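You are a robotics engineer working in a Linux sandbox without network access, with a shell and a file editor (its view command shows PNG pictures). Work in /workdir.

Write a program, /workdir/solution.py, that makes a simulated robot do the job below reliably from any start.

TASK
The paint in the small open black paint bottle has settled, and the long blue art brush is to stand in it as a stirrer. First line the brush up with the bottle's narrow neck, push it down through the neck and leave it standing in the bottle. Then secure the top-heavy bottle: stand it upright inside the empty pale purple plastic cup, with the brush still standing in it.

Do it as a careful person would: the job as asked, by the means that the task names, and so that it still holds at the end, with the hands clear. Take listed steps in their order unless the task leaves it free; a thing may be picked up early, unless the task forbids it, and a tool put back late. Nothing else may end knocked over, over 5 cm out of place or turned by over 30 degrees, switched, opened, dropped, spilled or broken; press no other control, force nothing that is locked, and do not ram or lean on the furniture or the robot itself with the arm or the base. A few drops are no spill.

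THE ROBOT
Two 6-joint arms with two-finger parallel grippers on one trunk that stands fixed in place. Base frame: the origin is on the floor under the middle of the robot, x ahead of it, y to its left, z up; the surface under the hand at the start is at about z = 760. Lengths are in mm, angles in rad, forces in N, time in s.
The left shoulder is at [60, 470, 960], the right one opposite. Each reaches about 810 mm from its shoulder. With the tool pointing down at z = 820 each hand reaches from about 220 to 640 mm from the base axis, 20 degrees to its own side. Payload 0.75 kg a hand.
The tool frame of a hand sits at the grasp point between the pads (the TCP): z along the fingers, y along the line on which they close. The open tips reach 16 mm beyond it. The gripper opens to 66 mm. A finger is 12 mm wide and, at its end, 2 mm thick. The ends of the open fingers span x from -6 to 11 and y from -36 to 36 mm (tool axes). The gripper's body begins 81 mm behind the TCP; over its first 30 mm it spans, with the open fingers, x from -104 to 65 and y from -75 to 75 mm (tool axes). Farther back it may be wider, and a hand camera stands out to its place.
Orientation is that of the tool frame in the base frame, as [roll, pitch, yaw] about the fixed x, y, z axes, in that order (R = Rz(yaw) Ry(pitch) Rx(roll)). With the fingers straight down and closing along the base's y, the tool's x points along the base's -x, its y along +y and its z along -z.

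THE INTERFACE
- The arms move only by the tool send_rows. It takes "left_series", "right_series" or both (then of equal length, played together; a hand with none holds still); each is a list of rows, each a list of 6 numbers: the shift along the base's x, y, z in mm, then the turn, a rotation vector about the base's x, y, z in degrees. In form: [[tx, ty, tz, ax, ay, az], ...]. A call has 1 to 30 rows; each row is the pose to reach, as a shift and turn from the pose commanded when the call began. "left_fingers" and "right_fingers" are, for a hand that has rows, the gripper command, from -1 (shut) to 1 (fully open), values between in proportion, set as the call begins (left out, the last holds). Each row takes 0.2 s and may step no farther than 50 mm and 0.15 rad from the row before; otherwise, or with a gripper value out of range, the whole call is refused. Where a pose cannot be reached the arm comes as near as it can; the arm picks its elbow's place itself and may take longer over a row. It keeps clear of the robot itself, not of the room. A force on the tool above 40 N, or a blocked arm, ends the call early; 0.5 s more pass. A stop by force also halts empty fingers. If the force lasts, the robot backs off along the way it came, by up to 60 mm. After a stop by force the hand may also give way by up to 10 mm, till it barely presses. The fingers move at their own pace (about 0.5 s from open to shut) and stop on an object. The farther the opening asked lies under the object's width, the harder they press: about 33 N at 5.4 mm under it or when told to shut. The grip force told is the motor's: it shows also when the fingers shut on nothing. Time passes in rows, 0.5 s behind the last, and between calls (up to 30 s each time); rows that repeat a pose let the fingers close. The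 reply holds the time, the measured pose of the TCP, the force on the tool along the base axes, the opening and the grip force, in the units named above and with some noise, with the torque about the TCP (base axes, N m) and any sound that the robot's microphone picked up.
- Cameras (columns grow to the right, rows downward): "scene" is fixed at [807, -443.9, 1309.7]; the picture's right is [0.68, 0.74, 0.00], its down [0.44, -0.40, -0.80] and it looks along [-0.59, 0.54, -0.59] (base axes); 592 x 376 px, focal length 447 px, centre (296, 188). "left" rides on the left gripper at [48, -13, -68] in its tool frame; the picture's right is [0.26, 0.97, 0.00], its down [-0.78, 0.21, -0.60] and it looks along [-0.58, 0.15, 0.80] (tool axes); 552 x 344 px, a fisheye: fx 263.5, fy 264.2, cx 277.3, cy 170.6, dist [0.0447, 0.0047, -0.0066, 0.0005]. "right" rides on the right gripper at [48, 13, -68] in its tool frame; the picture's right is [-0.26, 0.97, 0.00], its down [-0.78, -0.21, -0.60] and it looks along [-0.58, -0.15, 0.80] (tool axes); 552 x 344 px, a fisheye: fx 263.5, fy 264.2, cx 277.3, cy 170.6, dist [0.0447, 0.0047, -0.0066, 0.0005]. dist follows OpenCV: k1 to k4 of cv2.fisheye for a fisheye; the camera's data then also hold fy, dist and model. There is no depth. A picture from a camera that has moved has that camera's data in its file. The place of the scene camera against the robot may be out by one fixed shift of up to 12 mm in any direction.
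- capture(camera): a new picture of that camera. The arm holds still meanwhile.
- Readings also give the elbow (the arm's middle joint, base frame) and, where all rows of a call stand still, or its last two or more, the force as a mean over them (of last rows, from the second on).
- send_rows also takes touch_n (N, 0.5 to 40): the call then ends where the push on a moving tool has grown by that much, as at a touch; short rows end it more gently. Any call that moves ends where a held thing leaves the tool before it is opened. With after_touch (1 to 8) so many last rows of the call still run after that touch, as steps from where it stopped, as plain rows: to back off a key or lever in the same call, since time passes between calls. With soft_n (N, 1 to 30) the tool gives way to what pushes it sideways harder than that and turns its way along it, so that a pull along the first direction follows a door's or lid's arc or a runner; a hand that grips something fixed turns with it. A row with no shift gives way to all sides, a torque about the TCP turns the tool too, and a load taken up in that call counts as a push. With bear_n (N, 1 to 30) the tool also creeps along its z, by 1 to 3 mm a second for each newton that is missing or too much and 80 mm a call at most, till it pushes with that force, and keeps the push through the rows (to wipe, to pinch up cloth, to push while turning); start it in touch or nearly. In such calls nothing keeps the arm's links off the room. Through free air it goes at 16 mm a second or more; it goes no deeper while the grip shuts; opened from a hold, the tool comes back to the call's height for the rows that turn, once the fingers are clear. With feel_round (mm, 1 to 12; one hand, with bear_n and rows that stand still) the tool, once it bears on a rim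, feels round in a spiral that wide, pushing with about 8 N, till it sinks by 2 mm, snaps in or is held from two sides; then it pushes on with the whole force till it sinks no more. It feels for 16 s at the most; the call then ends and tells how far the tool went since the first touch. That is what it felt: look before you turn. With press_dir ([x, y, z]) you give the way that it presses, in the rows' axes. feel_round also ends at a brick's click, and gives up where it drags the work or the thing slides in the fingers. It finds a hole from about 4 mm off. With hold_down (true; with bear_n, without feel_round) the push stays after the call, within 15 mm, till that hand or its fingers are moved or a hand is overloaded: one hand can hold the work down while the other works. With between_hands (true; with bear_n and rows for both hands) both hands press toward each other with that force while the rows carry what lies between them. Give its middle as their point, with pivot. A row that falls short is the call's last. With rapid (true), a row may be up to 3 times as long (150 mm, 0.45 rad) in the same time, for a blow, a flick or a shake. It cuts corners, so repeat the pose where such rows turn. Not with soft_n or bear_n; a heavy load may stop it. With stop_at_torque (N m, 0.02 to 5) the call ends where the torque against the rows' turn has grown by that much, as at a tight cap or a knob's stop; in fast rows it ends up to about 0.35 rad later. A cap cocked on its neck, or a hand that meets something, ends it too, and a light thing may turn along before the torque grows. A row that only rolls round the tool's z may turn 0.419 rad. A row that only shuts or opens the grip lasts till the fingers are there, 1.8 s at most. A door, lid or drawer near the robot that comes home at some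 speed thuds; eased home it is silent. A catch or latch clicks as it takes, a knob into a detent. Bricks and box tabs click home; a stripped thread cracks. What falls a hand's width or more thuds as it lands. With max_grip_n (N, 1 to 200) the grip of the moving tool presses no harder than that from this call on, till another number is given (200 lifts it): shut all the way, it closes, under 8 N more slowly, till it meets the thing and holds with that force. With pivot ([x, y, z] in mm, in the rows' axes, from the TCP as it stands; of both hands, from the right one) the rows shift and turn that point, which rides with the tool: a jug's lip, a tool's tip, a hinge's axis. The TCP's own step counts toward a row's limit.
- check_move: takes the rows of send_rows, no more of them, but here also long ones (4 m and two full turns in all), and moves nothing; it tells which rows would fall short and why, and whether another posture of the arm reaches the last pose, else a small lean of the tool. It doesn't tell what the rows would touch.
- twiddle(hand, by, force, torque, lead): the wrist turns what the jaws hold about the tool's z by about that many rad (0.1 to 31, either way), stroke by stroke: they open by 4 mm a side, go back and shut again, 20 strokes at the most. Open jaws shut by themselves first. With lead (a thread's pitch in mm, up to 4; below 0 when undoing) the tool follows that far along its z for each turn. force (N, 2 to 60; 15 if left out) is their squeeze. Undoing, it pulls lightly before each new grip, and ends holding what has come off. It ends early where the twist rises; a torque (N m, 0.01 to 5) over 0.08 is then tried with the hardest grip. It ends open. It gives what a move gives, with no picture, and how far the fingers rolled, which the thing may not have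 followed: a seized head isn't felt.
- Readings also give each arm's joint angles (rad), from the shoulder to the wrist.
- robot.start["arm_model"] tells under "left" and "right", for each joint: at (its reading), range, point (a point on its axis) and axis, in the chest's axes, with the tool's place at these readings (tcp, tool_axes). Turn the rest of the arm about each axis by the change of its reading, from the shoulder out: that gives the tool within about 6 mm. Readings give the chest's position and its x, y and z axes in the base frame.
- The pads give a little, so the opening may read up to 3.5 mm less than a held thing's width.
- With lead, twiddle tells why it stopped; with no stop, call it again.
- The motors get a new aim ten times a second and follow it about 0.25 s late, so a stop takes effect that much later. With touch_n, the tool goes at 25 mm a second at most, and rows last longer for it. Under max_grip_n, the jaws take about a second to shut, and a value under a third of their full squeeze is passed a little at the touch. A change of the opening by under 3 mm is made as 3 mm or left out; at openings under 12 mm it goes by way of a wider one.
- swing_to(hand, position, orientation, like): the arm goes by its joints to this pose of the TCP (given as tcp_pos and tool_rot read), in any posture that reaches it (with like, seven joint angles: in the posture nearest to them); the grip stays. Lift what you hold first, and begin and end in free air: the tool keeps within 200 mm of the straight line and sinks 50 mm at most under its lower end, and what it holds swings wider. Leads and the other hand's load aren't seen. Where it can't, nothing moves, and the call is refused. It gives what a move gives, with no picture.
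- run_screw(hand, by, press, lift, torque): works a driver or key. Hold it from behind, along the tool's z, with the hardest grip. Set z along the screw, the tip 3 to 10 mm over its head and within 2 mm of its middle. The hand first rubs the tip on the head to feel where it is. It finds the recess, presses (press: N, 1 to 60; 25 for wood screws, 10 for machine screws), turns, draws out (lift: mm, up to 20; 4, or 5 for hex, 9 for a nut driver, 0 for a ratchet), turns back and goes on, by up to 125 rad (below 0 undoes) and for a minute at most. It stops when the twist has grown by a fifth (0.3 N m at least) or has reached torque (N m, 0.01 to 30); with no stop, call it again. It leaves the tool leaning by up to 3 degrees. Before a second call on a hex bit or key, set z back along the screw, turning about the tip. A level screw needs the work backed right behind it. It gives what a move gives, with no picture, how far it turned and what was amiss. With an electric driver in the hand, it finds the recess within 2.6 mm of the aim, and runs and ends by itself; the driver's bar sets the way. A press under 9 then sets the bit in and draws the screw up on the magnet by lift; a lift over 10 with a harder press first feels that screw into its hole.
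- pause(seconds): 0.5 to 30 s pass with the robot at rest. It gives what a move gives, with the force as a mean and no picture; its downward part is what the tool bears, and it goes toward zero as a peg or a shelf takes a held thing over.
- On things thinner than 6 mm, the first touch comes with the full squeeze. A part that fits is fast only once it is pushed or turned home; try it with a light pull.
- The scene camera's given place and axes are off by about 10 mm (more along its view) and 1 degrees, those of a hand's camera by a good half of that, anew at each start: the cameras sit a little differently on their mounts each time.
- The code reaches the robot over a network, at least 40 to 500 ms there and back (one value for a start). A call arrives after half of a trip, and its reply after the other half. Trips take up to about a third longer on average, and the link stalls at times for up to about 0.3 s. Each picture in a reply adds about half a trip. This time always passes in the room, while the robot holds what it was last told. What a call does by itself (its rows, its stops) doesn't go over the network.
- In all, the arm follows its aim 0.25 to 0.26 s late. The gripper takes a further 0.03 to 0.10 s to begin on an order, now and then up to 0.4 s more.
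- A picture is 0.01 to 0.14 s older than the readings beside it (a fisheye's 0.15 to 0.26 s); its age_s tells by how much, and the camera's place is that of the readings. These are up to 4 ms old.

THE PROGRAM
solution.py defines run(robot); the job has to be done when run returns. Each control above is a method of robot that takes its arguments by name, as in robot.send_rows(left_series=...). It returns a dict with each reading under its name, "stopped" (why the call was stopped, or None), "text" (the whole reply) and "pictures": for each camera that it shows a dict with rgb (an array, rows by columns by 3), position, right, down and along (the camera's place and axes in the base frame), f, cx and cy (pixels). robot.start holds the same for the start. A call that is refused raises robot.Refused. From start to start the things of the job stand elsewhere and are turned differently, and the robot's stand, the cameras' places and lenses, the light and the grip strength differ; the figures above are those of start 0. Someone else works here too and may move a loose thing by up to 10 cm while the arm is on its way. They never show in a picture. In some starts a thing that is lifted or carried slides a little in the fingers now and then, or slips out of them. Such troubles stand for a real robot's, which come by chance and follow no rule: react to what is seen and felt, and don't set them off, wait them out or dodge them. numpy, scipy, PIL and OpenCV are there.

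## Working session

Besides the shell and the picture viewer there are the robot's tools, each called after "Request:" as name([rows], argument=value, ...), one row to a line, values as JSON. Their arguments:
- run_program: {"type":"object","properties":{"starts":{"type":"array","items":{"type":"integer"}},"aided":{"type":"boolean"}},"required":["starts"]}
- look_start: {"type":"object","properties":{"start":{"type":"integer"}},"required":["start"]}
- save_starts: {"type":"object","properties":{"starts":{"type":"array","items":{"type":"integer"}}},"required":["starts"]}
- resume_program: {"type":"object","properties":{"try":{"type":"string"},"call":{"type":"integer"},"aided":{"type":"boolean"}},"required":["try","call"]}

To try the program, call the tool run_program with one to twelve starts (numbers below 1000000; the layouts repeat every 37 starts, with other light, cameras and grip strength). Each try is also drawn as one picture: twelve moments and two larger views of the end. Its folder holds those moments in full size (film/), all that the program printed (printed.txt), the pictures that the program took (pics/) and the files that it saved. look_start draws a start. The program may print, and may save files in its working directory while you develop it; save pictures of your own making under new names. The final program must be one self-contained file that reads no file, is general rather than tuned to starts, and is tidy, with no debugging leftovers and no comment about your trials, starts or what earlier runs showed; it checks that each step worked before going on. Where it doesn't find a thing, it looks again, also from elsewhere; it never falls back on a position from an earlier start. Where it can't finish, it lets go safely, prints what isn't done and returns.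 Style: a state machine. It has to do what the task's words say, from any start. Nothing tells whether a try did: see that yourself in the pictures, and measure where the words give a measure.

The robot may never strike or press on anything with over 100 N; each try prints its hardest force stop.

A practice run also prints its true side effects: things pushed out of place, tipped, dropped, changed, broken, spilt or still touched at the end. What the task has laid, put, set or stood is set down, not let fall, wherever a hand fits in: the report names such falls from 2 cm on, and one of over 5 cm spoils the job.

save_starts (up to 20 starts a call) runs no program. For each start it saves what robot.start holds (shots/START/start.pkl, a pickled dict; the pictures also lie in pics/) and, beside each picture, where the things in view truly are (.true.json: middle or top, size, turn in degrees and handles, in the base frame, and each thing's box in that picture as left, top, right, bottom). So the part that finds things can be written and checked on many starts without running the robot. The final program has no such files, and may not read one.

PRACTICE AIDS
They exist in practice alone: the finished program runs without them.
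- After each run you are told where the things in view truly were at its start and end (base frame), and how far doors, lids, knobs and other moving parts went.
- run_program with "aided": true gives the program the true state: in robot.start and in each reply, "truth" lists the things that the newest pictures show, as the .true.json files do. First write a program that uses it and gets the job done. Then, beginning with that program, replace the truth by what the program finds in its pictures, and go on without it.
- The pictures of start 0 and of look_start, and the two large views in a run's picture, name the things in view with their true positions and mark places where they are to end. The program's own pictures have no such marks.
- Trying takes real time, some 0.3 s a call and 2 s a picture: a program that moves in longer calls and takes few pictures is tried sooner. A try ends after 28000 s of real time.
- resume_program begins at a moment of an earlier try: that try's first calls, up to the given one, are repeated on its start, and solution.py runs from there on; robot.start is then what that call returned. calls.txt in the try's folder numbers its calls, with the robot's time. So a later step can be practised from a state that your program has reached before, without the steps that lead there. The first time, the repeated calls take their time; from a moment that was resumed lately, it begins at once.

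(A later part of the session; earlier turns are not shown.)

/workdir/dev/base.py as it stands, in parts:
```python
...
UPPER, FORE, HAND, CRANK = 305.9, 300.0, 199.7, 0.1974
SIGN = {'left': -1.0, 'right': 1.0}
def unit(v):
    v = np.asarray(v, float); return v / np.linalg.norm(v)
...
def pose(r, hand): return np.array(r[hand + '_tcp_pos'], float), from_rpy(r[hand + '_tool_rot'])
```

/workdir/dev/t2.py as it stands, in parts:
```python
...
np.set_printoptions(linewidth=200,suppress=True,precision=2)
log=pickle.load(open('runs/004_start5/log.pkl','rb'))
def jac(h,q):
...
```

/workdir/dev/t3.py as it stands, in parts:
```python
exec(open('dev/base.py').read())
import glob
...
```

View /workdir/dev/g.png

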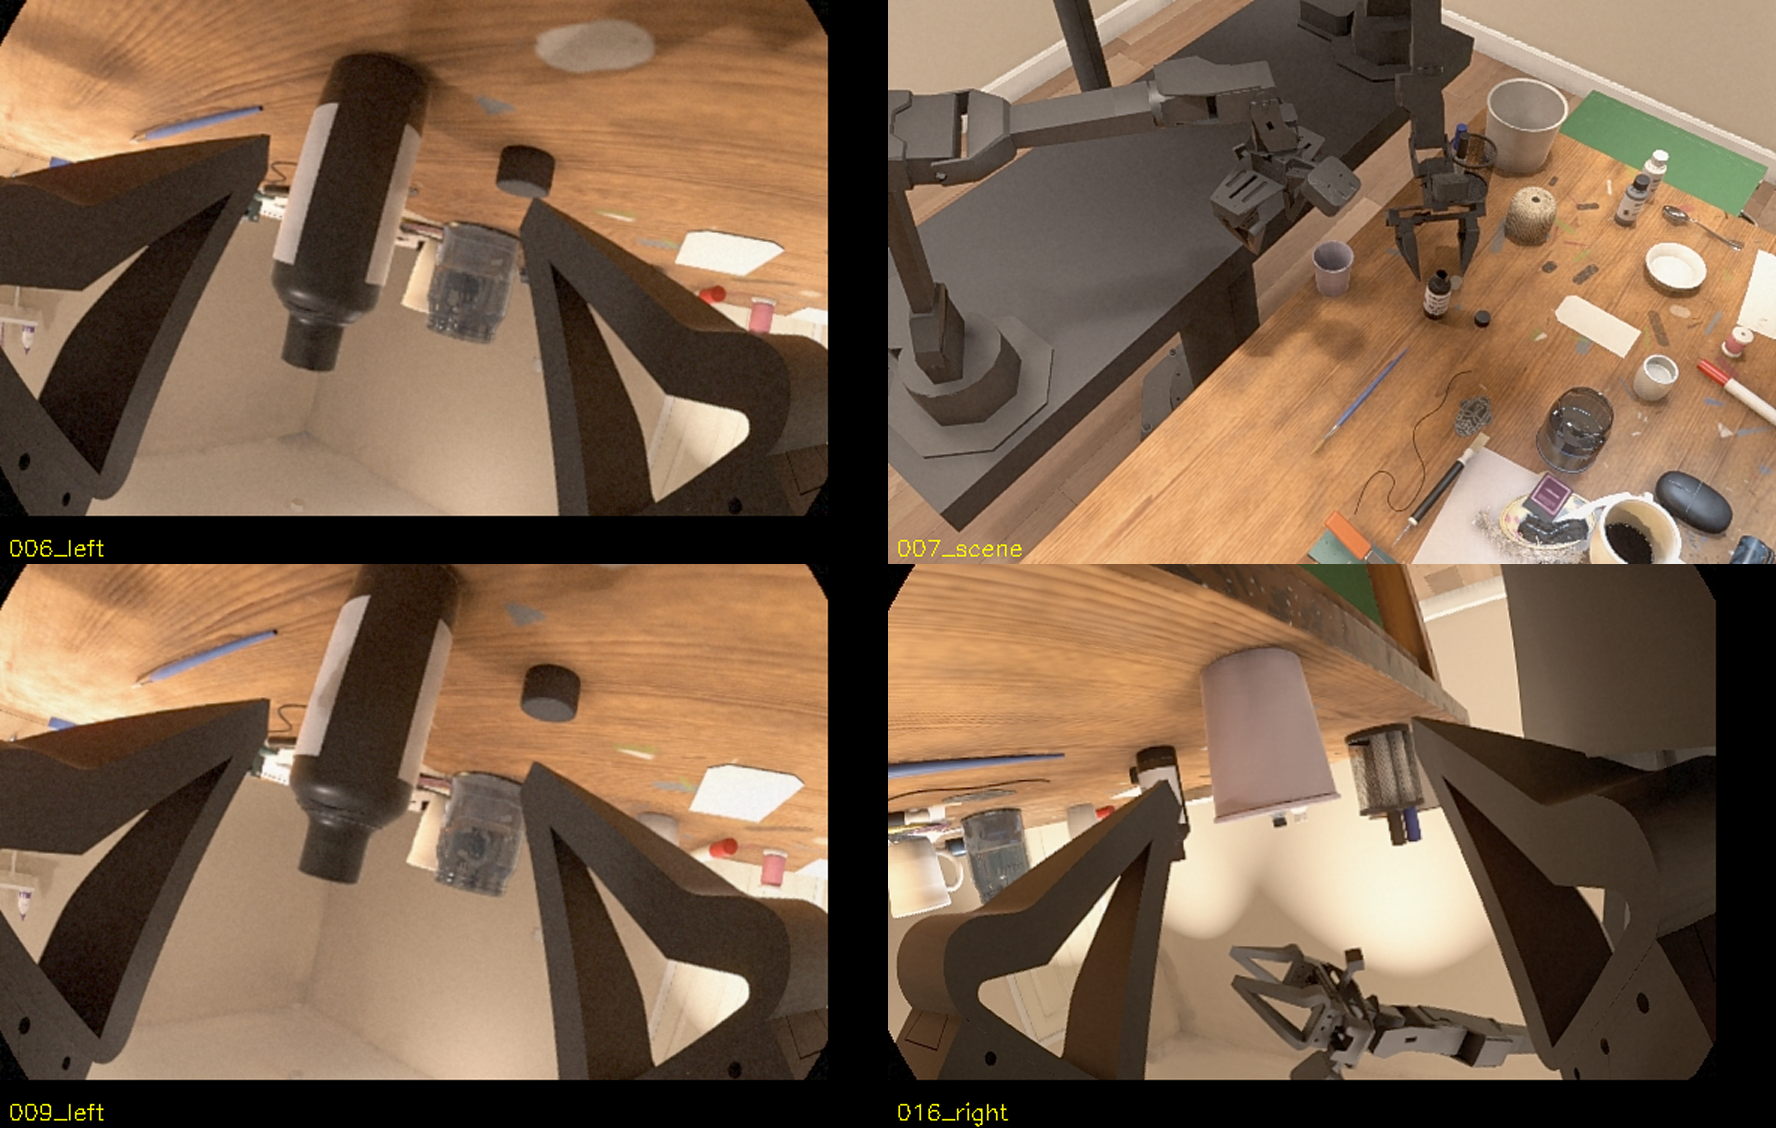

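```bash
cd /workdir; cat > dev/cam.py <<'E'
class View:
    def __init__(self, picture):
        self.rgb = np.asarray(picture['rgb'])
        self.height, self.width = self.rgb.shape[:2]
        self.place = np.array(picture['position'], float)
        u, _, vt = np.linalg.svd(np.column_stack([picture['right'], picture['down'], picture['along']]))
        self.axes = u @ vt
        self.focal = np.array([picture['f'], picture.get('fy', picture['f'])], float)
        self.centre = np.array([picture['cx'], picture['cy']], float)
        self.dist = np.array(picture['dist'], float) if picture.get('model') == 'fisheye' else None
    def project(self, points):
        c = (np.asarray(points, float) - self.place) @ self.axes
        if self.dist is None:
            return c[..., :2] / np.maximum(c[..., 2:], 1e-3) * self.focal + self.centre
        r = np.maximum(np.hypot(c[..., 0], c[..., 1]), 1e-9)
        t = np.arctan2(r, c[..., 2])
        return c[..., :2] * (self._bend(t) / r)[..., None] * self.focal + self.centre
    def _bend(self, t):
        s = np.minimum(t, 1.6) ** 2; k = self.dist
        return t * (1 + s * (k[0] + s * (k[1] + s * (k[2] + s * k[3]))))
    def rays(self, pixels):
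        m = (np.asarray(pixels, float) - self.centre) / self.focal
        r = np.maximum(np.hypot(m[..., 0], m[..., 1]), 1e-9)
        if self.dist is None: t = np.arctan(r)
        else:
            g = np.linspace(0, 1.6, 400); t = np.interp(r, self._bend(g), g)
        return np.concatenate([m * (np.sin(t) / r)[..., None], np.cos(t)[..., None]], -1) @ self.axes.T
E
cat > dev/t4.py <<'E'
exec(open('dev/base.py').read());exec(open('dev/cam.py').read())
from scipy.optimize import least_squares
log=pickle.load(open('runs/004_start5/log.pkl','rb'))
import json
def load(f):
    p=json.load(open(f+'.json')); p['rgb']=cv2.imread(f+'.png')[:,:,::-1]; return View(p)
def rect(v,O,A,W,H0,H1,k=8):
    d=unit(O+A*50-v.place); s=unit(np.cross(A,d))
    X,Y=np.meshgrid(np.arange(-W*k,W*k)/k,np.arange(H1*k,H0*k,-1)/k)
    px=v.project(O+X[...,None]*s+Y[...,None]*A).astype(np.float32)
    im=cv2.remap(v.rgb[:,:,::-1].copy(),px[...,0],px[...,1],cv2.INTER_CUBIC); im=(255*(im/255.)**0.55).astype(np.uint8)
    for x in range(-W//5*5,W,5): im[:,(x+W)*k%im.shape[1]]=im[:,(x+W)*k%im.shape[1]]*0.7+(np.array([0,76,0]) if x%10 else np.array([76,0,0]))
    for y in range(0,H1,5):
        im[(H1-y)*k]=im[(H1-y)*k]*0.7+(np.array([0,76,0]) if y%10 else np.array([76,0,0])); cv2.putText(im,str(y),(0,(H1-y)*k),0,0.4,(0,0,255),1)
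    return im
def solve(v,pts,O):
    # pts: (pixel, h or None, r signed)
    def res(x):
        A=unit([x[3],x[4],1]); o=O+x[:3]; out=[]
        for px,h,r in pts:
            ray=v.rays(np.array(px)/1.5); n=unit(np.cross(A,ray))
            if r is not None: out.append(abs((o-v.place)@n)-r)
            if h is not None:
                M=np.linalg.solve(np.column_stack([ray,-A,n]),o-v.place); out.append(M[1]-h)
        return np.r_[out,x[3:]*3,x[:3]*0.02]
    s=least_squares(res,np.zeros(5)); print(s.x,np.round(s.fun,1)); return O+s.x[:3],unit([s.x[3],s.x[4],1])
v=load('runs/006_start25/pics/006_left')
O,A=solve(v,[((318,104),None,17.5),((274,262),None,17.5),((420,140),None,17.5),((388,283),None,17.5),((432,88),2,17.5),((336,68),2,17.5),((337,364),96,None),((281,354),96,None)],np.array([453,60,760.]))
a=rect(v,O,A,30,-10,105)
v=load('runs/006_start25/pics/009_left')
O,A=solve(v,[((346,602-564),None,17.5),((296,755-564),None,17.5),((450,630-564),None,17.5),((416,780-564),None,17.5),((360,879-564),96,None),((299,870-564),96,None)],np.array([453,60,760.]))
b=rect(v,O,A,30,-10,105)
v=load('runs/006_start25/pics/016_right')
O,A=solve(v,[((1214-888,822-564),72,30.5),((1340-888,797-564),72,30.5),((1201-888,672-564),2,None),((1300-888,658-564),2,None)],np.array([298,3,760.]))
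c=rect(v,O,A,40,-10,105)
cv2.imwrite('dev/g.png',np.hstack([a,b,c]))
E
python3 dev/t4.py
```

```text
[ -7.27596029 -13.9336881   -5.71937275  -0.08397639   0.06574094] [ 0.5  0.3 -0.1 -0.5  0.1 -1.2 -1.4  1.  -0.2  0.3 -0.3  0.2 -0.1 -0.3
 -0.1]
[ -5.58772509 -13.63204769  -3.71065228  -0.05334034   0.0260111 ] [-0.1  0.1  0.1 -0.1 -0.7  0.7 -0.2  0.1 -0.1 -0.3 -0.1]
[ 18.04720904 -17.80098008  -8.69732824   0.09486758   0.06640641] [-0.   0.6 -0.1 -0.6 -0.6  0.6  0.3  0.2  0.4 -0.4 -0.2]
```

View /workdir/dev/g.png

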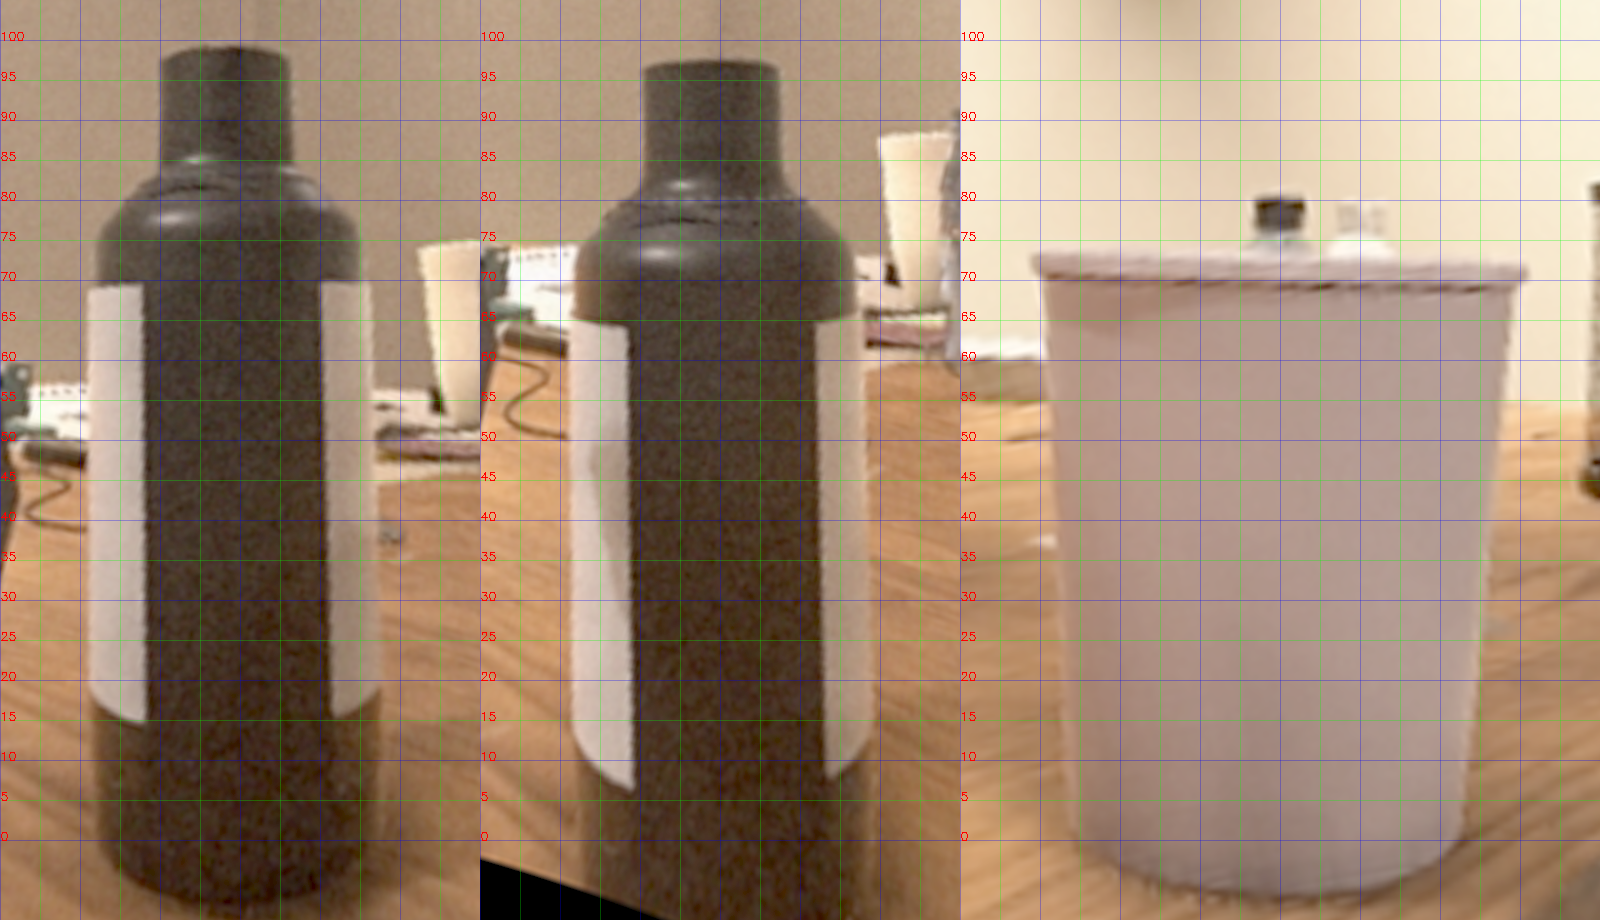

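```bash
cd /workdir
cat > dev/t5.py <<'E'
exec(open('dev/base.py').read());exec(open('dev/cam.py').read())
import json
np.set_printoptions(linewidth=200,suppress=True,precision=2)
for s in range(0,37,2):
    d=pickle.load(open(f'shots/{s}/start.pkl','rb'))
    for c in ['scene','right']:
        v=View(d['pictures'][c]); im=cv2.GaussianBlur(v.rgb.astype(np.float32),(0,0),0.7)
        X,Y=np.meshgrid(np.arange(330,560,8),np.arange(-250,250,8)); px=v.project(np.stack([X,Y,X*0+760],-1)).reshape(-1,2)
        px=px[(px[:,0]>0)&(px[:,0]<v.width-1)&(px[:,1]>0)&(px[:,1]<v.height-1)].astype(int); col=im[px[:,1],px[:,0]]
        col=col[(col[:,0]-col[:,2])>np.percentile(col[:,0]-col[:,2],50)]; w=np.median(col,0); out=f'{s} {c[:2]} wood {w.astype(int)}'
        for t in json.load(open(f'shots/{s}/pics/000_{c}.true.json'))['things']:
            if 'box' not in t: continue
            b=t['box']; cr=im[max(b[1],0):b[3],max(b[0],0):b[2]]
            if cr.size<30: continue
            h,wd=cr.shape[:2]; mid=cr[h//3:2*h//3+1,wd//3:2*wd//3+1].reshape(-1,3); al=cr.reshape(-1,3)
            if t['name']=='plastic cup': k=np.median(mid,0); out+=f' cup {k.astype(int)} {np.log(k/w)-np.log(k/w)[1]}'
            if t['name']=='art brush': k=al[np.argsort(al[:,0]-al[:,2])[:40]].mean(0); out+=f' br {k.astype(int)} {np.log(k/w)-np.log(k/w)[1]}'
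            if t['name']=='black paint bottle': k=al[np.argsort(al[:,0])[:len(al)//5]].mean(0); out+=f' bo {k.astype(int)}'
        print(out)
E
python3 dev/t5.py
```

```text
0 sc wood [144  85  45] br [ 81  91 125] [-0.64  0.    0.94] bo [17  9  5] cup [87 61 52] [-0.17  0.    0.46]
0 ri wood [159 104  58] br [119 133 165] [-0.53  0.    0.8 ] bo [34 24 15] cup [60 53 53] [-0.3   0.    0.59]
2 sc wood [161 100  57] br [116 120 148] [-0.51  0.    0.76] bo [13  6  3] cup [59 49 48] [-0.3   0.    0.52]
2 ri wood [185 120  69] br [135 132 155] [-0.41  0.    0.71] cup [76 63 63] [-0.25  0.    0.54]
4 sc wood [174 109  58] br [ 85  89 116] [-0.52  0.    0.88] bo [14  6  2] cup [77 59 50] [-0.2   0.    0.47]
4 ri wood [212 138  79] br [118 134 177] [-0.56  0.    0.82] cup [61 50 50] [-0.23  0.    0.53]
6 sc wood [165 109  60] br [ 92 115 156] [-0.63  0.    0.91] bo [17 10  4] cup [88 66 56] [-0.14  0.    0.44]
6 ri wood [236 153  85] br [150 155 187] [-0.47  0.    0.77] cup [78 65 63] [-0.25  0.    0.57]
8 sc wood [155  96  54] br [104 113 147] [-0.56  0.    0.83] bo [20 11  6] cup [84 59 47] [-0.13  0.    0.35]
8 ri wood [161  97  53] br [128 130 155] [-0.52  0.    0.78] bo [25 15  9] cup [57 46 44] [-0.3   0.    0.55]
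10 sc wood [111  67  35] br [45 38 40] [-0.34  0.    0.71] bo [10  4  2] cup [51 35 27] [-0.14  0.    0.39]
10 ri wood [163 100  54] br [114 130 170] [-0.61  0.    0.88] bo [25 16 10] cup [77 66 66] [-0.32  0.    0.61]
12 sc wood [172 104  55] br [ 84  88 115] [-0.56  0.    0.9 ] bo [16  8  4] cup [73 51 42] [-0.15  0.    0.44]
12 ri wood [201 130  72] br [128 132 160] [-0.47  0.    0.78] cup [85 72 72] [-0.28  0.    0.59]
14 sc wood [187 117  63] br [ 82  86 111] [-0.51  0.    0.87] bo [19 10  6] cup [90 67 58] [-0.18  0.    0.48]
14 ri wood [231 142  79] br [135 132 153] [-0.46  0.    0.73] bo [32 20 12] cup [89 72 69] [-0.27  0.    0.54]
16 sc wood [144  86  48] br [110 108 130] [-0.49  0.    0.77] bo [16  7  3] cup [41 31 31] [-0.24  0.    0.59]
16 ri wood [158 100  55] br [119 128 159] [-0.53  0.    0.81] bo [28 20 13] cup [61 52 51] [-0.3   0.    0.58]
18 sc wood [167 106  62] br [ 88  92 120] [-0.5  0.   0.8] bo [14  6  3] cup [78 57 48] [-0.14  0.    0.37]
18 ri wood [146  92  54] br [ 71  82 116] [-0.6   0.    0.88] bo [26 15  9] cup [76 61 60] [-0.23  0.    0.52]
20 sc wood [147  86  45] br [102 105 130] [-0.56  0.    0.87] bo [22 13  8] cup [100  69  58] [-0.17  0.    0.47]
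20 ri wood [165  99  54] br [117 120 151] [-0.53  0.    0.82] cup [67 55 54] [-0.3   0.    0.59]
22 sc wood [169 106  59] br [81 77 89] [-0.42  0.    0.73] bo [13  7  3] cup [42 36 33] [-0.31  0.    0.51]
22 ri wood [188 120  69] br [102 115 153] [-0.56  0.    0.83] cup [79 68 68] [-0.29  0.    0.56]
24 sc wood [141  86  49] br [104 111 145] [-0.57  0.    0.82] bo [16  9  5] cup [51 43 45] [-0.33  0.    0.59]
24 ri wood [166 103  57] br [150 153 181] [-0.5   0.    0.75] bo [21 11  5] cup [144 130 127] [-0.37  0.    0.56]
26 sc wood [147  89  48] br [107 114 146] [-0.57  0.    0.84] bo [18 10  6] cup [85 61 55] [-0.18  0.    0.49]
26 ri wood [149  93  52] br [ 89 102 136] [-0.6   0.    0.86] cup [50 43 43] [-0.32  0.    0.59]
28 sc wood [157  94  49] br [83 81 97] [-0.49  0.    0.82] bo [18  8  3] cup [93 66 57] [-0.18  0.    0.5 ]
28 ri wood [171 104  56] br [ 94  98 127] [-0.54  0.    0.86]
30 sc wood [110  66  35] br [ 94  97 122] [-0.54  0.    0.85] bo [14  8  5] cup [62 46 41] [-0.23  0.    0.5 ]
30 ri wood [136  81  43] br [ 98 106 138] [-0.6   0.    0.89] bo [21 14 10] cup [57 48 50] [-0.35  0.    0.68]
32 sc wood [177 115  67] br [119 127 159] [-0.5   0.    0.76] bo [21 13  8] cup [60 50 49] [-0.26  0.    0.52]
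32 ri wood [242 152  85] br [129 139 179] [-0.53  0.    0.84] cup [91 73 72] [-0.25  0.    0.56]
34 sc wood [193 124  71] br [ 94 105 143] [-0.55  0.    0.87] bo [22 14 10] cup [72 57 56] [-0.21  0.    0.54]
34 ri wood [215 142  83] br [154 167 205] [-0.49  0.    0.74] cup [117  84  77] [-0.08  0.    0.45]
36 sc wood [169 107  62] br [103 109 138] [-0.52  0.    0.78] bo [17  9  5] cup [74 54 45] [-0.13  0.    0.38]
36 ri wood [216 140  82] br [129 137 172] [-0.49  0.    0.77] bo [36 24 16] cup [70 56 55] [-0.21  0.    0.51]
```

```bash
cd /workdir; cat > dev/t6.py <<'E'
exec(open('dev/base.py').read());exec(open('dev/cam.py').read())
acc={h:[] for h in SIGN}
for s in range(37):
    d=pickle.load(open(f'shots/{s}/start.pkl','rb'))
    for h in SIGN:
        im=d['pictures'][h]['rgb'].astype(np.float32); acc[h].append(cv2.GaussianBlur(im,(0,0),0.8)[...,0]<55)
m={h:np.mean(acc[h],0) for h in SIGN}
a=np.hstack([m['left'],m['right']]); a=cv2.cvtColor((a*255).astype(np.uint8),cv2.COLOR_GRAY2BGR)
im=cv2.imread('runs/004_start5/pics/045_right.png'); im2=cv2.imread('runs/004_start5/pics/048_right.png')
cr=lambda im,x,y:cv2.resize((255*(im[y-20:y+72,x-46:x+46]/255.)**0.55).astype(np.uint8),(276,276),interpolation=cv2.INTER_CUBIC)
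b=np.hstack([cr(im,185,145),cr(im,375,103),cr(im2,225,133),cr(im2,325,110)])
cv2.imwrite('dev/g.png',cv2.resize(np.vstack([a,b]),None,fx=1.4,fy=1.4))
E
python3 dev/t6.py
```

```text
(no output)
```

View /workdir/dev/g.png

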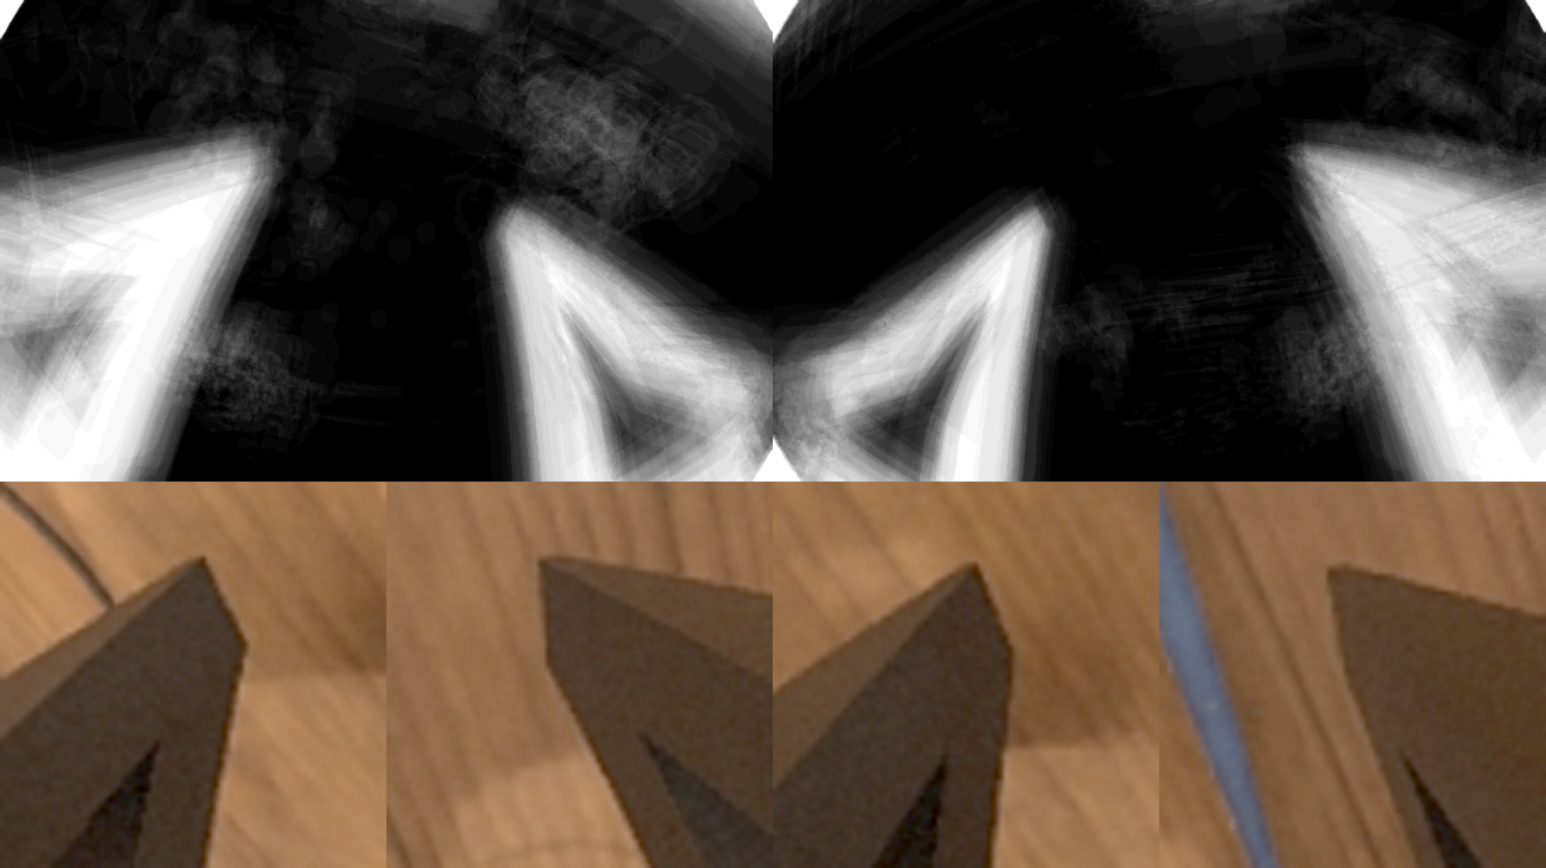

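```bash
mkdir -p /workdir/src; cd /workdir; cat > src/a_head.py <<'E'
"""Stand the blue brush in the open paint bottle, then stand the bottle in the purple cup.

One hand works while the other carries its camera round the work.  The arm readings are
too coarse for the narrow neck, so every close step is steered by the outlines of the
brush, the bottle and the cup, fitted to the pictures.  Lengths are in mm, angles in rad.
"""
import itertools

import cv2
import numpy as np
from scipy.spatial.transform import Rotation

TABLE = 760.0
UP = np.array([0.0, 0.0, 1.0])
HANDS = ('right', 'left')
OTHER = {'right': 'left', 'left': 'right'}
SIDE = {'right': 1.0, 'left': -1.0}


# ---------------------------------------------------------------- geometry

def norm(v):
    return np.linalg.norm(v, axis=-1)


def unit(v):
    v = np.asarray(v, float)
    return v / np.maximum(norm(v), 1e-12)[..., None]


def flat(v):
    return np.asarray(v, float) * [1.0, 1.0, 0.0]


def heading(angle):
    return np.stack([np.cos(angle), np.sin(angle), 0.0 * np.asarray(angle)], -1)


def bearing(v):
    return np.arctan2(v[..., 1], v[..., 0])


def wrap(angle):
    return (angle + np.pi) % (2 * np.pi) - np.pi


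def turn(vector):
    return cv2.Rodrigues(np.asarray(vector, float))[0]


def turn_vector(matrix):
    return Rotation.from_matrix(matrix).as_rotvec()


def turn_between(a, b):
    """The shortest turn that takes direction a to direction b, as a rotation vector."""
    cross = np.cross(a, b)
    return unit(cross) * np.arctan2(norm(cross), a @ b)


def smooth_step(x, low, high):
    return np.clip((x - low) / (high - low), 0.0, 1.0)


class Pose:
    """A rigid frame: its place and its axes (as columns)."""

    def __init__(self, place=(0.0, 0.0, 0.0), axes=None):
        self.place = np.array(place, float)
        self.axes = np.eye(3) if axes is None else np.array(axes, float)

    def __matmul__(self, other):
        return Pose(self.apply(other.place), self.axes @ other.axes)

    def apply(self, points):
        return np.asarray(points, float) @ self.axes.T + self.place

    def inverse(self):
        return Pose(-self.place @ self.axes, self.axes.T)

    def shifted(self, shift):
        return Pose(self.place + shift, self.axes)

    def turned(self, vector, about):
        matrix = turn(vector)
        return Pose(about + matrix @ (self.place - about), matrix @ self.axes)


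E
cat > src/b_view.py <<'E'
# ---------------------------------------------------------------- pictures

WOOD = np.array([165.0, 102.0, 57.0], np.float32)


class View:
    """A picture, balanced on the colour of the table, with its camera.

    `pose` is the best estimate of the camera and `given` is what the readings say.
    `slack` tells how far the latter may be out, in mm and rad about the point `pivot`.
    """

    def __init__(self, picture, wood=None):
        rgb = np.asarray(picture['rgb'], np.float32)
        self.height, self.width = rgb.shape[:2]
        u, _, vt = np.linalg.svd(np.column_stack([picture['right'], picture['down'], picture['along']]))
        self.given = Pose(picture['position'], u @ vt)
        self.pose = self.given
        self.pivot = self.given.place
        self.slack = (8.0, 0.015)
        self.focal = np.array([picture['f'], picture.get('fy', picture['f'])], float)
        self.centre = np.array([picture['cx'], picture['cy']], float)
        self.fisheye = np.array(picture['dist'], float) if picture.get('model') == 'fisheye' else None
        soft = cv2.GaussianBlur(rgb, (0, 0), 0.7)
        self.wood = self._table_colour(soft, wood)
        self.colour = soft * (WOOD / self.wood)
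        self.maps = self._colour_maps()
        self.valid = np.zeros((self.height, self.width), np.float32)
        self.valid[2:-2, 2:-2] = 1.0
        if self.fisheye is not None:
            rows, columns = np.indices(self.valid.shape)
            self.valid[np.hypot(columns - self.centre[0], rows - self.centre[1]) > 1.09 * self.focal[0]] = 0.0

    @staticmethod
    def _table_colour(rgb, earlier):
        red, green, blue = (rgb[::3, ::3, k] + 1.0 for k in range(3))
        wooden = ((red > 70) & (red < 250) & (red > 2.1 * blue) & (red < 4.5 * blue)
                  & (red > 1.3 * green) & (red < 2.0 * green))
        if wooden.mean() < 0.03:
            return WOOD if earlier is None else earlier
        return np.array([np.median(c[wooden]) for c in (red, green, blue)], np.float32)

    def _colour_maps(self):
        """How well each pixel fits each kind of surface, from 0 to 1."""
        red, green, blue = (self.colour[..., k] + 4.0 for k in range(3))
        cool = np.log(blue / red) - np.log((WOOD[2] + 4.0) / (WOOD[0] + 4.0))
        purple = np.log(blue / green) - np.log((WOOD[2] + 4.0) / (WOOD[1] + 4.0))
        dark = 1.0 - smooth_step(red, 48.0, 85.0)
        lit = smooth_step(green, 24.0, 38.0)
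        pale = smooth_step(cool, 0.22, 0.45) * lit
        maps = {'dark': dark,
                'blue': smooth_step(cool, 0.5, 1.2) * lit,
                'lilac': pale * smooth_step(purple, 0.15, 0.33) * (1.0 - smooth_step(cool, 1.1, 1.3)),
                'labelled': np.maximum(dark, pale)}
        maps['foreign'] = np.maximum(maps['labelled'], smooth_step(np.abs(np.log(red / green) - 0.47), 0.2, 0.3))
        return {name: image.astype(np.float32) for name, image in maps.items()}

    def project(self, points):
        local = (np.asarray(points, float) - self.pose.place) @ self.pose.axes
        if self.fisheye is None:
            return local[..., :2] / np.maximum(local[..., 2:], 1e-3) * self.focal + self.centre
        off_axis = np.maximum(np.hypot(local[..., 0], local[..., 1]), 1e-9)
        angle = np.arctan2(off_axis, local[..., 2])
        square, k = np.minimum(angle, 1.6) ** 2, self.fisheye
        radius = angle * (1 + square * (k[0] + square * (k[1] + square * (k[2] + square * k[3]))))
        return local[..., :2] * (radius / off_axis)[..., None] * self.focal + self.centre

    @staticmethod
    def sample(image, pixels):
        shape = pixels.shape[:-1]
        grid = np.clip(pixels, -9, 9999).astype(np.float32).reshape(-1, 2)
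        count = len(grid)
        grid = np.vstack([grid, np.zeros((1024 - count % 1024, 2), np.float32)]).reshape(-1, 1024, 2)
        values = cv2.remap(image, grid, None, cv2.INTER_LINEAR)
        return values.reshape((-1,) + image.shape[2:])[:count].reshape(shape + image.shape[2:])

    def sees(self, points):
        return self.sample(self.valid, self.project(points)) > 0.99

    def edges(self, points, normals, kind, reach):
        """Seek the rim of a surface of this kind near points of its expected outline.

        Gives how far outward the rim lies (pixels), how clear it is (0 to 1), and the
        pixels per mm at each point.
        """
        pixels = self.project(points)
        tangents = np.cross(normals, unit(points - self.pose.place))
        along = unit(self.project(points + 0.2 * tangents) - pixels)
        across = along[:, ::-1] * [1.0, -1.0]
        gain = np.sum((self.project(points + 0.2 * normals) - pixels) * across, 1) / 0.2
        across *= np.sign(gain)[:, None]
        steps = np.arange(-2 * reach - 6, 2 * reach + 7) / 2.0
        grid = (pixels[:, None, None] + steps[None, :, None, None] * across[:, None, None]
                + np.array([-1.2, 0.0, 1.2])[None, None, :, None] * along[:, None, None])
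        colour = self.sample(self.colour, grid).mean(2)
        inside = self.sample(self.maps[kind], grid).mean(2) if kind else None
        count = len(steps) - 10

        def window(values, lag):
            return values[:, 5 + lag:5 + lag + count]

        change = window(colour, 2) - window(colour, -2)
        size = norm(change)
        if kind:
            gate = np.maximum(window(inside, -2), window(inside, -4)) - 0.8 * window(inside, 5)
        else:
            gate = smooth_step(change[..., 0], 0.0, 6.0) * (1.0 - smooth_step(window(colour, -4)[..., 0], 90, 140))
        places = steps[5:-5]
        peak = np.zeros(size.shape, bool)
        peak[:, 1:-1] = (size[:, 1:-1] >= size[:, :-2]) & (size[:, 1:-1] > size[:, 2:])
        strength = np.sqrt(size * 30.0) * np.clip(gate, 0.0, 1.0) * peak * (size > 7.0)
        best = np.clip(np.argmax(strength * np.exp(-0.4 * (places / reach) ** 2), 1), 1, count - 2)
        rows = np.arange(len(best))
        before, at, after = (size[rows, best + k] for k in (-1, 0, 1))
        offset = places[best] + 0.25 * np.clip((after - before) / np.maximum(2 * at - before - after, 1e-6), -1, 1)
        seen = self.sample(self.valid, pixels + offset[:, None] * across) > 0.99
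        return offset, smooth_step(strength[rows, best], 4.0, 20.0) * seen, np.abs(gain)


E
cat > dev/lib.py <<'E'
import glob,pickle,json,sys,time
for f in sorted(glob.glob('/workdir/src/*.py')): exec(compile(open(f).read(),f,'exec'))
np.set_printoptions(linewidth=200,suppress=True,precision=2)
def shot(s): return pickle.load(open(f'/workdir/shots/{s}/start.pkl','rb'))
def truth(s):
    T={}
    for c in ['scene','left','right']:
        for t in json.load(open(f'/workdir/shots/{s}/pics/000_{c}.true.json'))['things']: T.setdefault(t['name'],t)
    return T
def loadpic(f):
    p=json.load(open(f+'.json')); p['rgb']=cv2.imread(f+'.png')[:,:,::-1]; return p
def rpose(r,h): return Pose(r[h+'_tcp_pos'],Rotation.from_euler('xyz',r[h+'_tool_rot']).as_matrix())
def canvas(v,k=2): return cv2.resize((255*np.clip(v.colour[:,:,::-1]/255.,0,1)**0.7).astype(np.uint8),None,fx=k,fy=k,interpolation=cv2.INTER_CUBIC)
def dots(im,px,col,k=2,r=1):
    for p in px:
        if np.abs(p).max()<5000: cv2.circle(im,(int((p[0]+.5)*k*8-4),int((p[1]+.5)*k*8-4)),r*8,col,-1,cv2.LINE_AA,3)
E
cat > dev/t7.py <<'E'
exec(open('dev/lib.py').read())
from scipy.optimize import least_squares
V=[]
for s in range(37):
    d=shot(s)
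    for h in HANDS:
        v=View(d['pictures'][h]); v.given=v.pose=rpose(d,h).inverse()@v.given; v.w=33.; v.tag=(s,h); V.append(v)
m=np.mean([v.given.place for v in V if v.tag[1]=='right'],0); print(m,np.mean([v.given.axes for v in V if v.tag[1]=='right'],0).round(4).tolist())
def lines(M,w):
    # M: xa,xb,ztip, xd (z=-25), ta, xc,tc (z=-20)
    xa,xb,zt,xd,ta,xc,tc=M; P=[];T=[];N=[]
    for s in (1,-1):
        A=np.array([xa,s*(w+ta),zt]);A1=np.array([xa,s*w,zt]);B=np.array([xb,s*w,zt]);D=np.array([xd,s*w,-25]);C=np.array([xc,s*(w+tc),-20])
        for a,b,n,out in ((A,C,16,[1,s*0.5,1]),(A1,B,5,[0,-s,1]),(B,D,16,[-1,-s,0])):
            t=np.linspace(0.12 if n==5 else 0.04,0.88 if n==5 else 1,n)[:,None]; P.append(a+(b-a)*t); T.append(np.tile(unit(b-a),(n,1))); N.append(np.tile(out,(n,1)))
    return np.vstack(P),np.vstack(T),np.vstack(N)
def nrm(P,T,N,eye):
    n=unit(np.cross(T,P-eye)); return n*np.sign(np.sum(n*N,1))[:,None]
M=np.array([5,-5,16,-20,1,20,14.])
for it,reach in enumerate((22,14,10,6,4,3,2,2)):
    obs=[]
    for v in V:
        P,T,N=lines(M,v.w); n=nrm(P,T,N,v.pose.place); o,w,g=v.edges(P,n,None,reach)
        obs.append((P+n*(o/g)[:,None],n,w,g,v.pose))
    # linear system
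    nv=len(V); H=np.zeros((7+6*nv,)*2); b=np.zeros(7+6*nv); rs=[]
    for rep in range(4):
        H[:]=0;b[:]=0
        x=np.zeros(7+6*nv) if rep==0 else x
        for i,(v,(Q,n,w,g,ps)) in enumerate(zip(V,obs)):
            P=lines(M,v.w)[0]; JM=np.stack([np.sum((lines(M+np.eye(7)[k],v.w)[0]-P)*n,1) for k in range(7)],1)
            J=np.hstack([JM,-n,np.cross(n,P-ps.place)])*g[:,None]; r=np.sum((P-Q)*n,1)*g
            idx=np.r_[0:7,7+6*i:13+6*i]; rr=r+J@x[idx]; W=w/(1+(rr/max(reach/4,0.7))**2)
            H[np.ix_(idx,idx)]+=J.T@(J*W[:,None]); b[idx]-=J.T@(W*r)
            pr=np.r_[[1/3.**2]*3,[1/0.007**2]*3]; cur=np.r_[ps.place-v.given.place,turn_vector(ps.axes@v.given.axes.T)]
            H[idx[7:],idx[7:]]+=pr; b[idx[7:]]-=pr*cur
            if rep==3: rs.append(np.median(np.abs(rr[w>0.3])))
        H[range(7),range(7)]+=0.01
        x=np.linalg.solve(H,b)
    M=M+x[:7]
    for i,v in enumerate(V): v.pose=Pose(v.pose.place+x[7+6*i:10+6*i],turn(x[10+6*i:13+6*i])@v.pose.axes)
    print(reach,M,np.mean(rs),np.max(rs))
O=np.array([np.r_[v.pose.place-v.given.place,np.degrees(turn_vector(v.pose.axes@v.given.axes.T))] for v in V]); print(O.mean(0),O.std(0),np.abs(O).max(0)); print(np.sort(norm(O[:,:3])))
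ims=[]
for i in list(np.argsort(rs)[-2:])+[0,1]:
    v=V[i]; im=canvas(v,1.5); dots(im,v.project(lines(M,v.w)[0]),(0,255,0),1.5); ims.append(im)
cv2.imwrite('dev/g.png',np.vstack([np.hstack(ims[:2]),np.hstack(ims[2:])]))
E
python3 dev/t7.py
```

```text
[ 47.48  12.59 -68.49] [[-0.2563, -0.7758, -0.5766], [0.9666, -0.2056, -0.1531], [0.0002, -0.5966, 0.8025]]
22 [ 9.61 -1.43 16.87 -7.8  -8.77 17.31 14.24] 0.8795613383273633 4.931943031048524
14 [ 8.99 -2.18 17.69 -9.45 -1.4  17.94  9.19] 0.37367466676218136 1.4551373471022622
10 [ 9.25 -2.11 17.33 -9.42 -3.08 18.32  8.36] 0.25292453788671726 0.8881630900756621
6 [ 9.29 -2.04 17.12 -9.37 -3.14 18.18  8.72] 0.23451184019885601 0.7592939194234218
4 [ 9.35 -1.93 16.93 -9.34 -3.12 18.08  8.99] 0.2282437942570392 0.6293389290342599
3 [ 9.36 -1.81 16.74 -9.37 -2.96 17.93  9.47] 0.21940028426763716 0.39582137880439217
2 [ 9.43 -1.65 16.37 -9.25 -2.75 17.88  9.66] 0.20758396108143548 0.3965866187443793
2 [ 9.42 -1.61 16.3  -9.25 -2.6  17.84  9.79] 0.20336206441127613 0.40398412681598883
[ 0.   -0.22  0.    0.   -0.   -0.01] [4.28 3.3  4.43 0.72 0.27 0.42] [12.67  7.13 10.2   1.41  0.67  1.19]
[ 1.19  1.25  1.45  1.51  2.04  2.08  2.37  2.4   2.44  2.69  3.18  3.28  3.45  3.92  4.14  4.53  4.53  4.69  4.69  4.74  4.76  4.81  5.09  5.17  5.18  5.27  5.32  5.39  5.45  5.65  5.77  5.79  5.92
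  5.93  6.05  6.22  6.26  6.39  6.47  6.51  6.58  6.59  6.65  6.73  6.74  6.78  6.92  7.01  7.17  7.22  7.49  7.51  7.55  7.55  7.87  7.92  8.24  8.35  8.37  8.39  8.42  8.67  8.92  9.11  9.59  9.7
  9.93 10.22 10.63 10.78 12.23 12.28 13.03 16.09]
```

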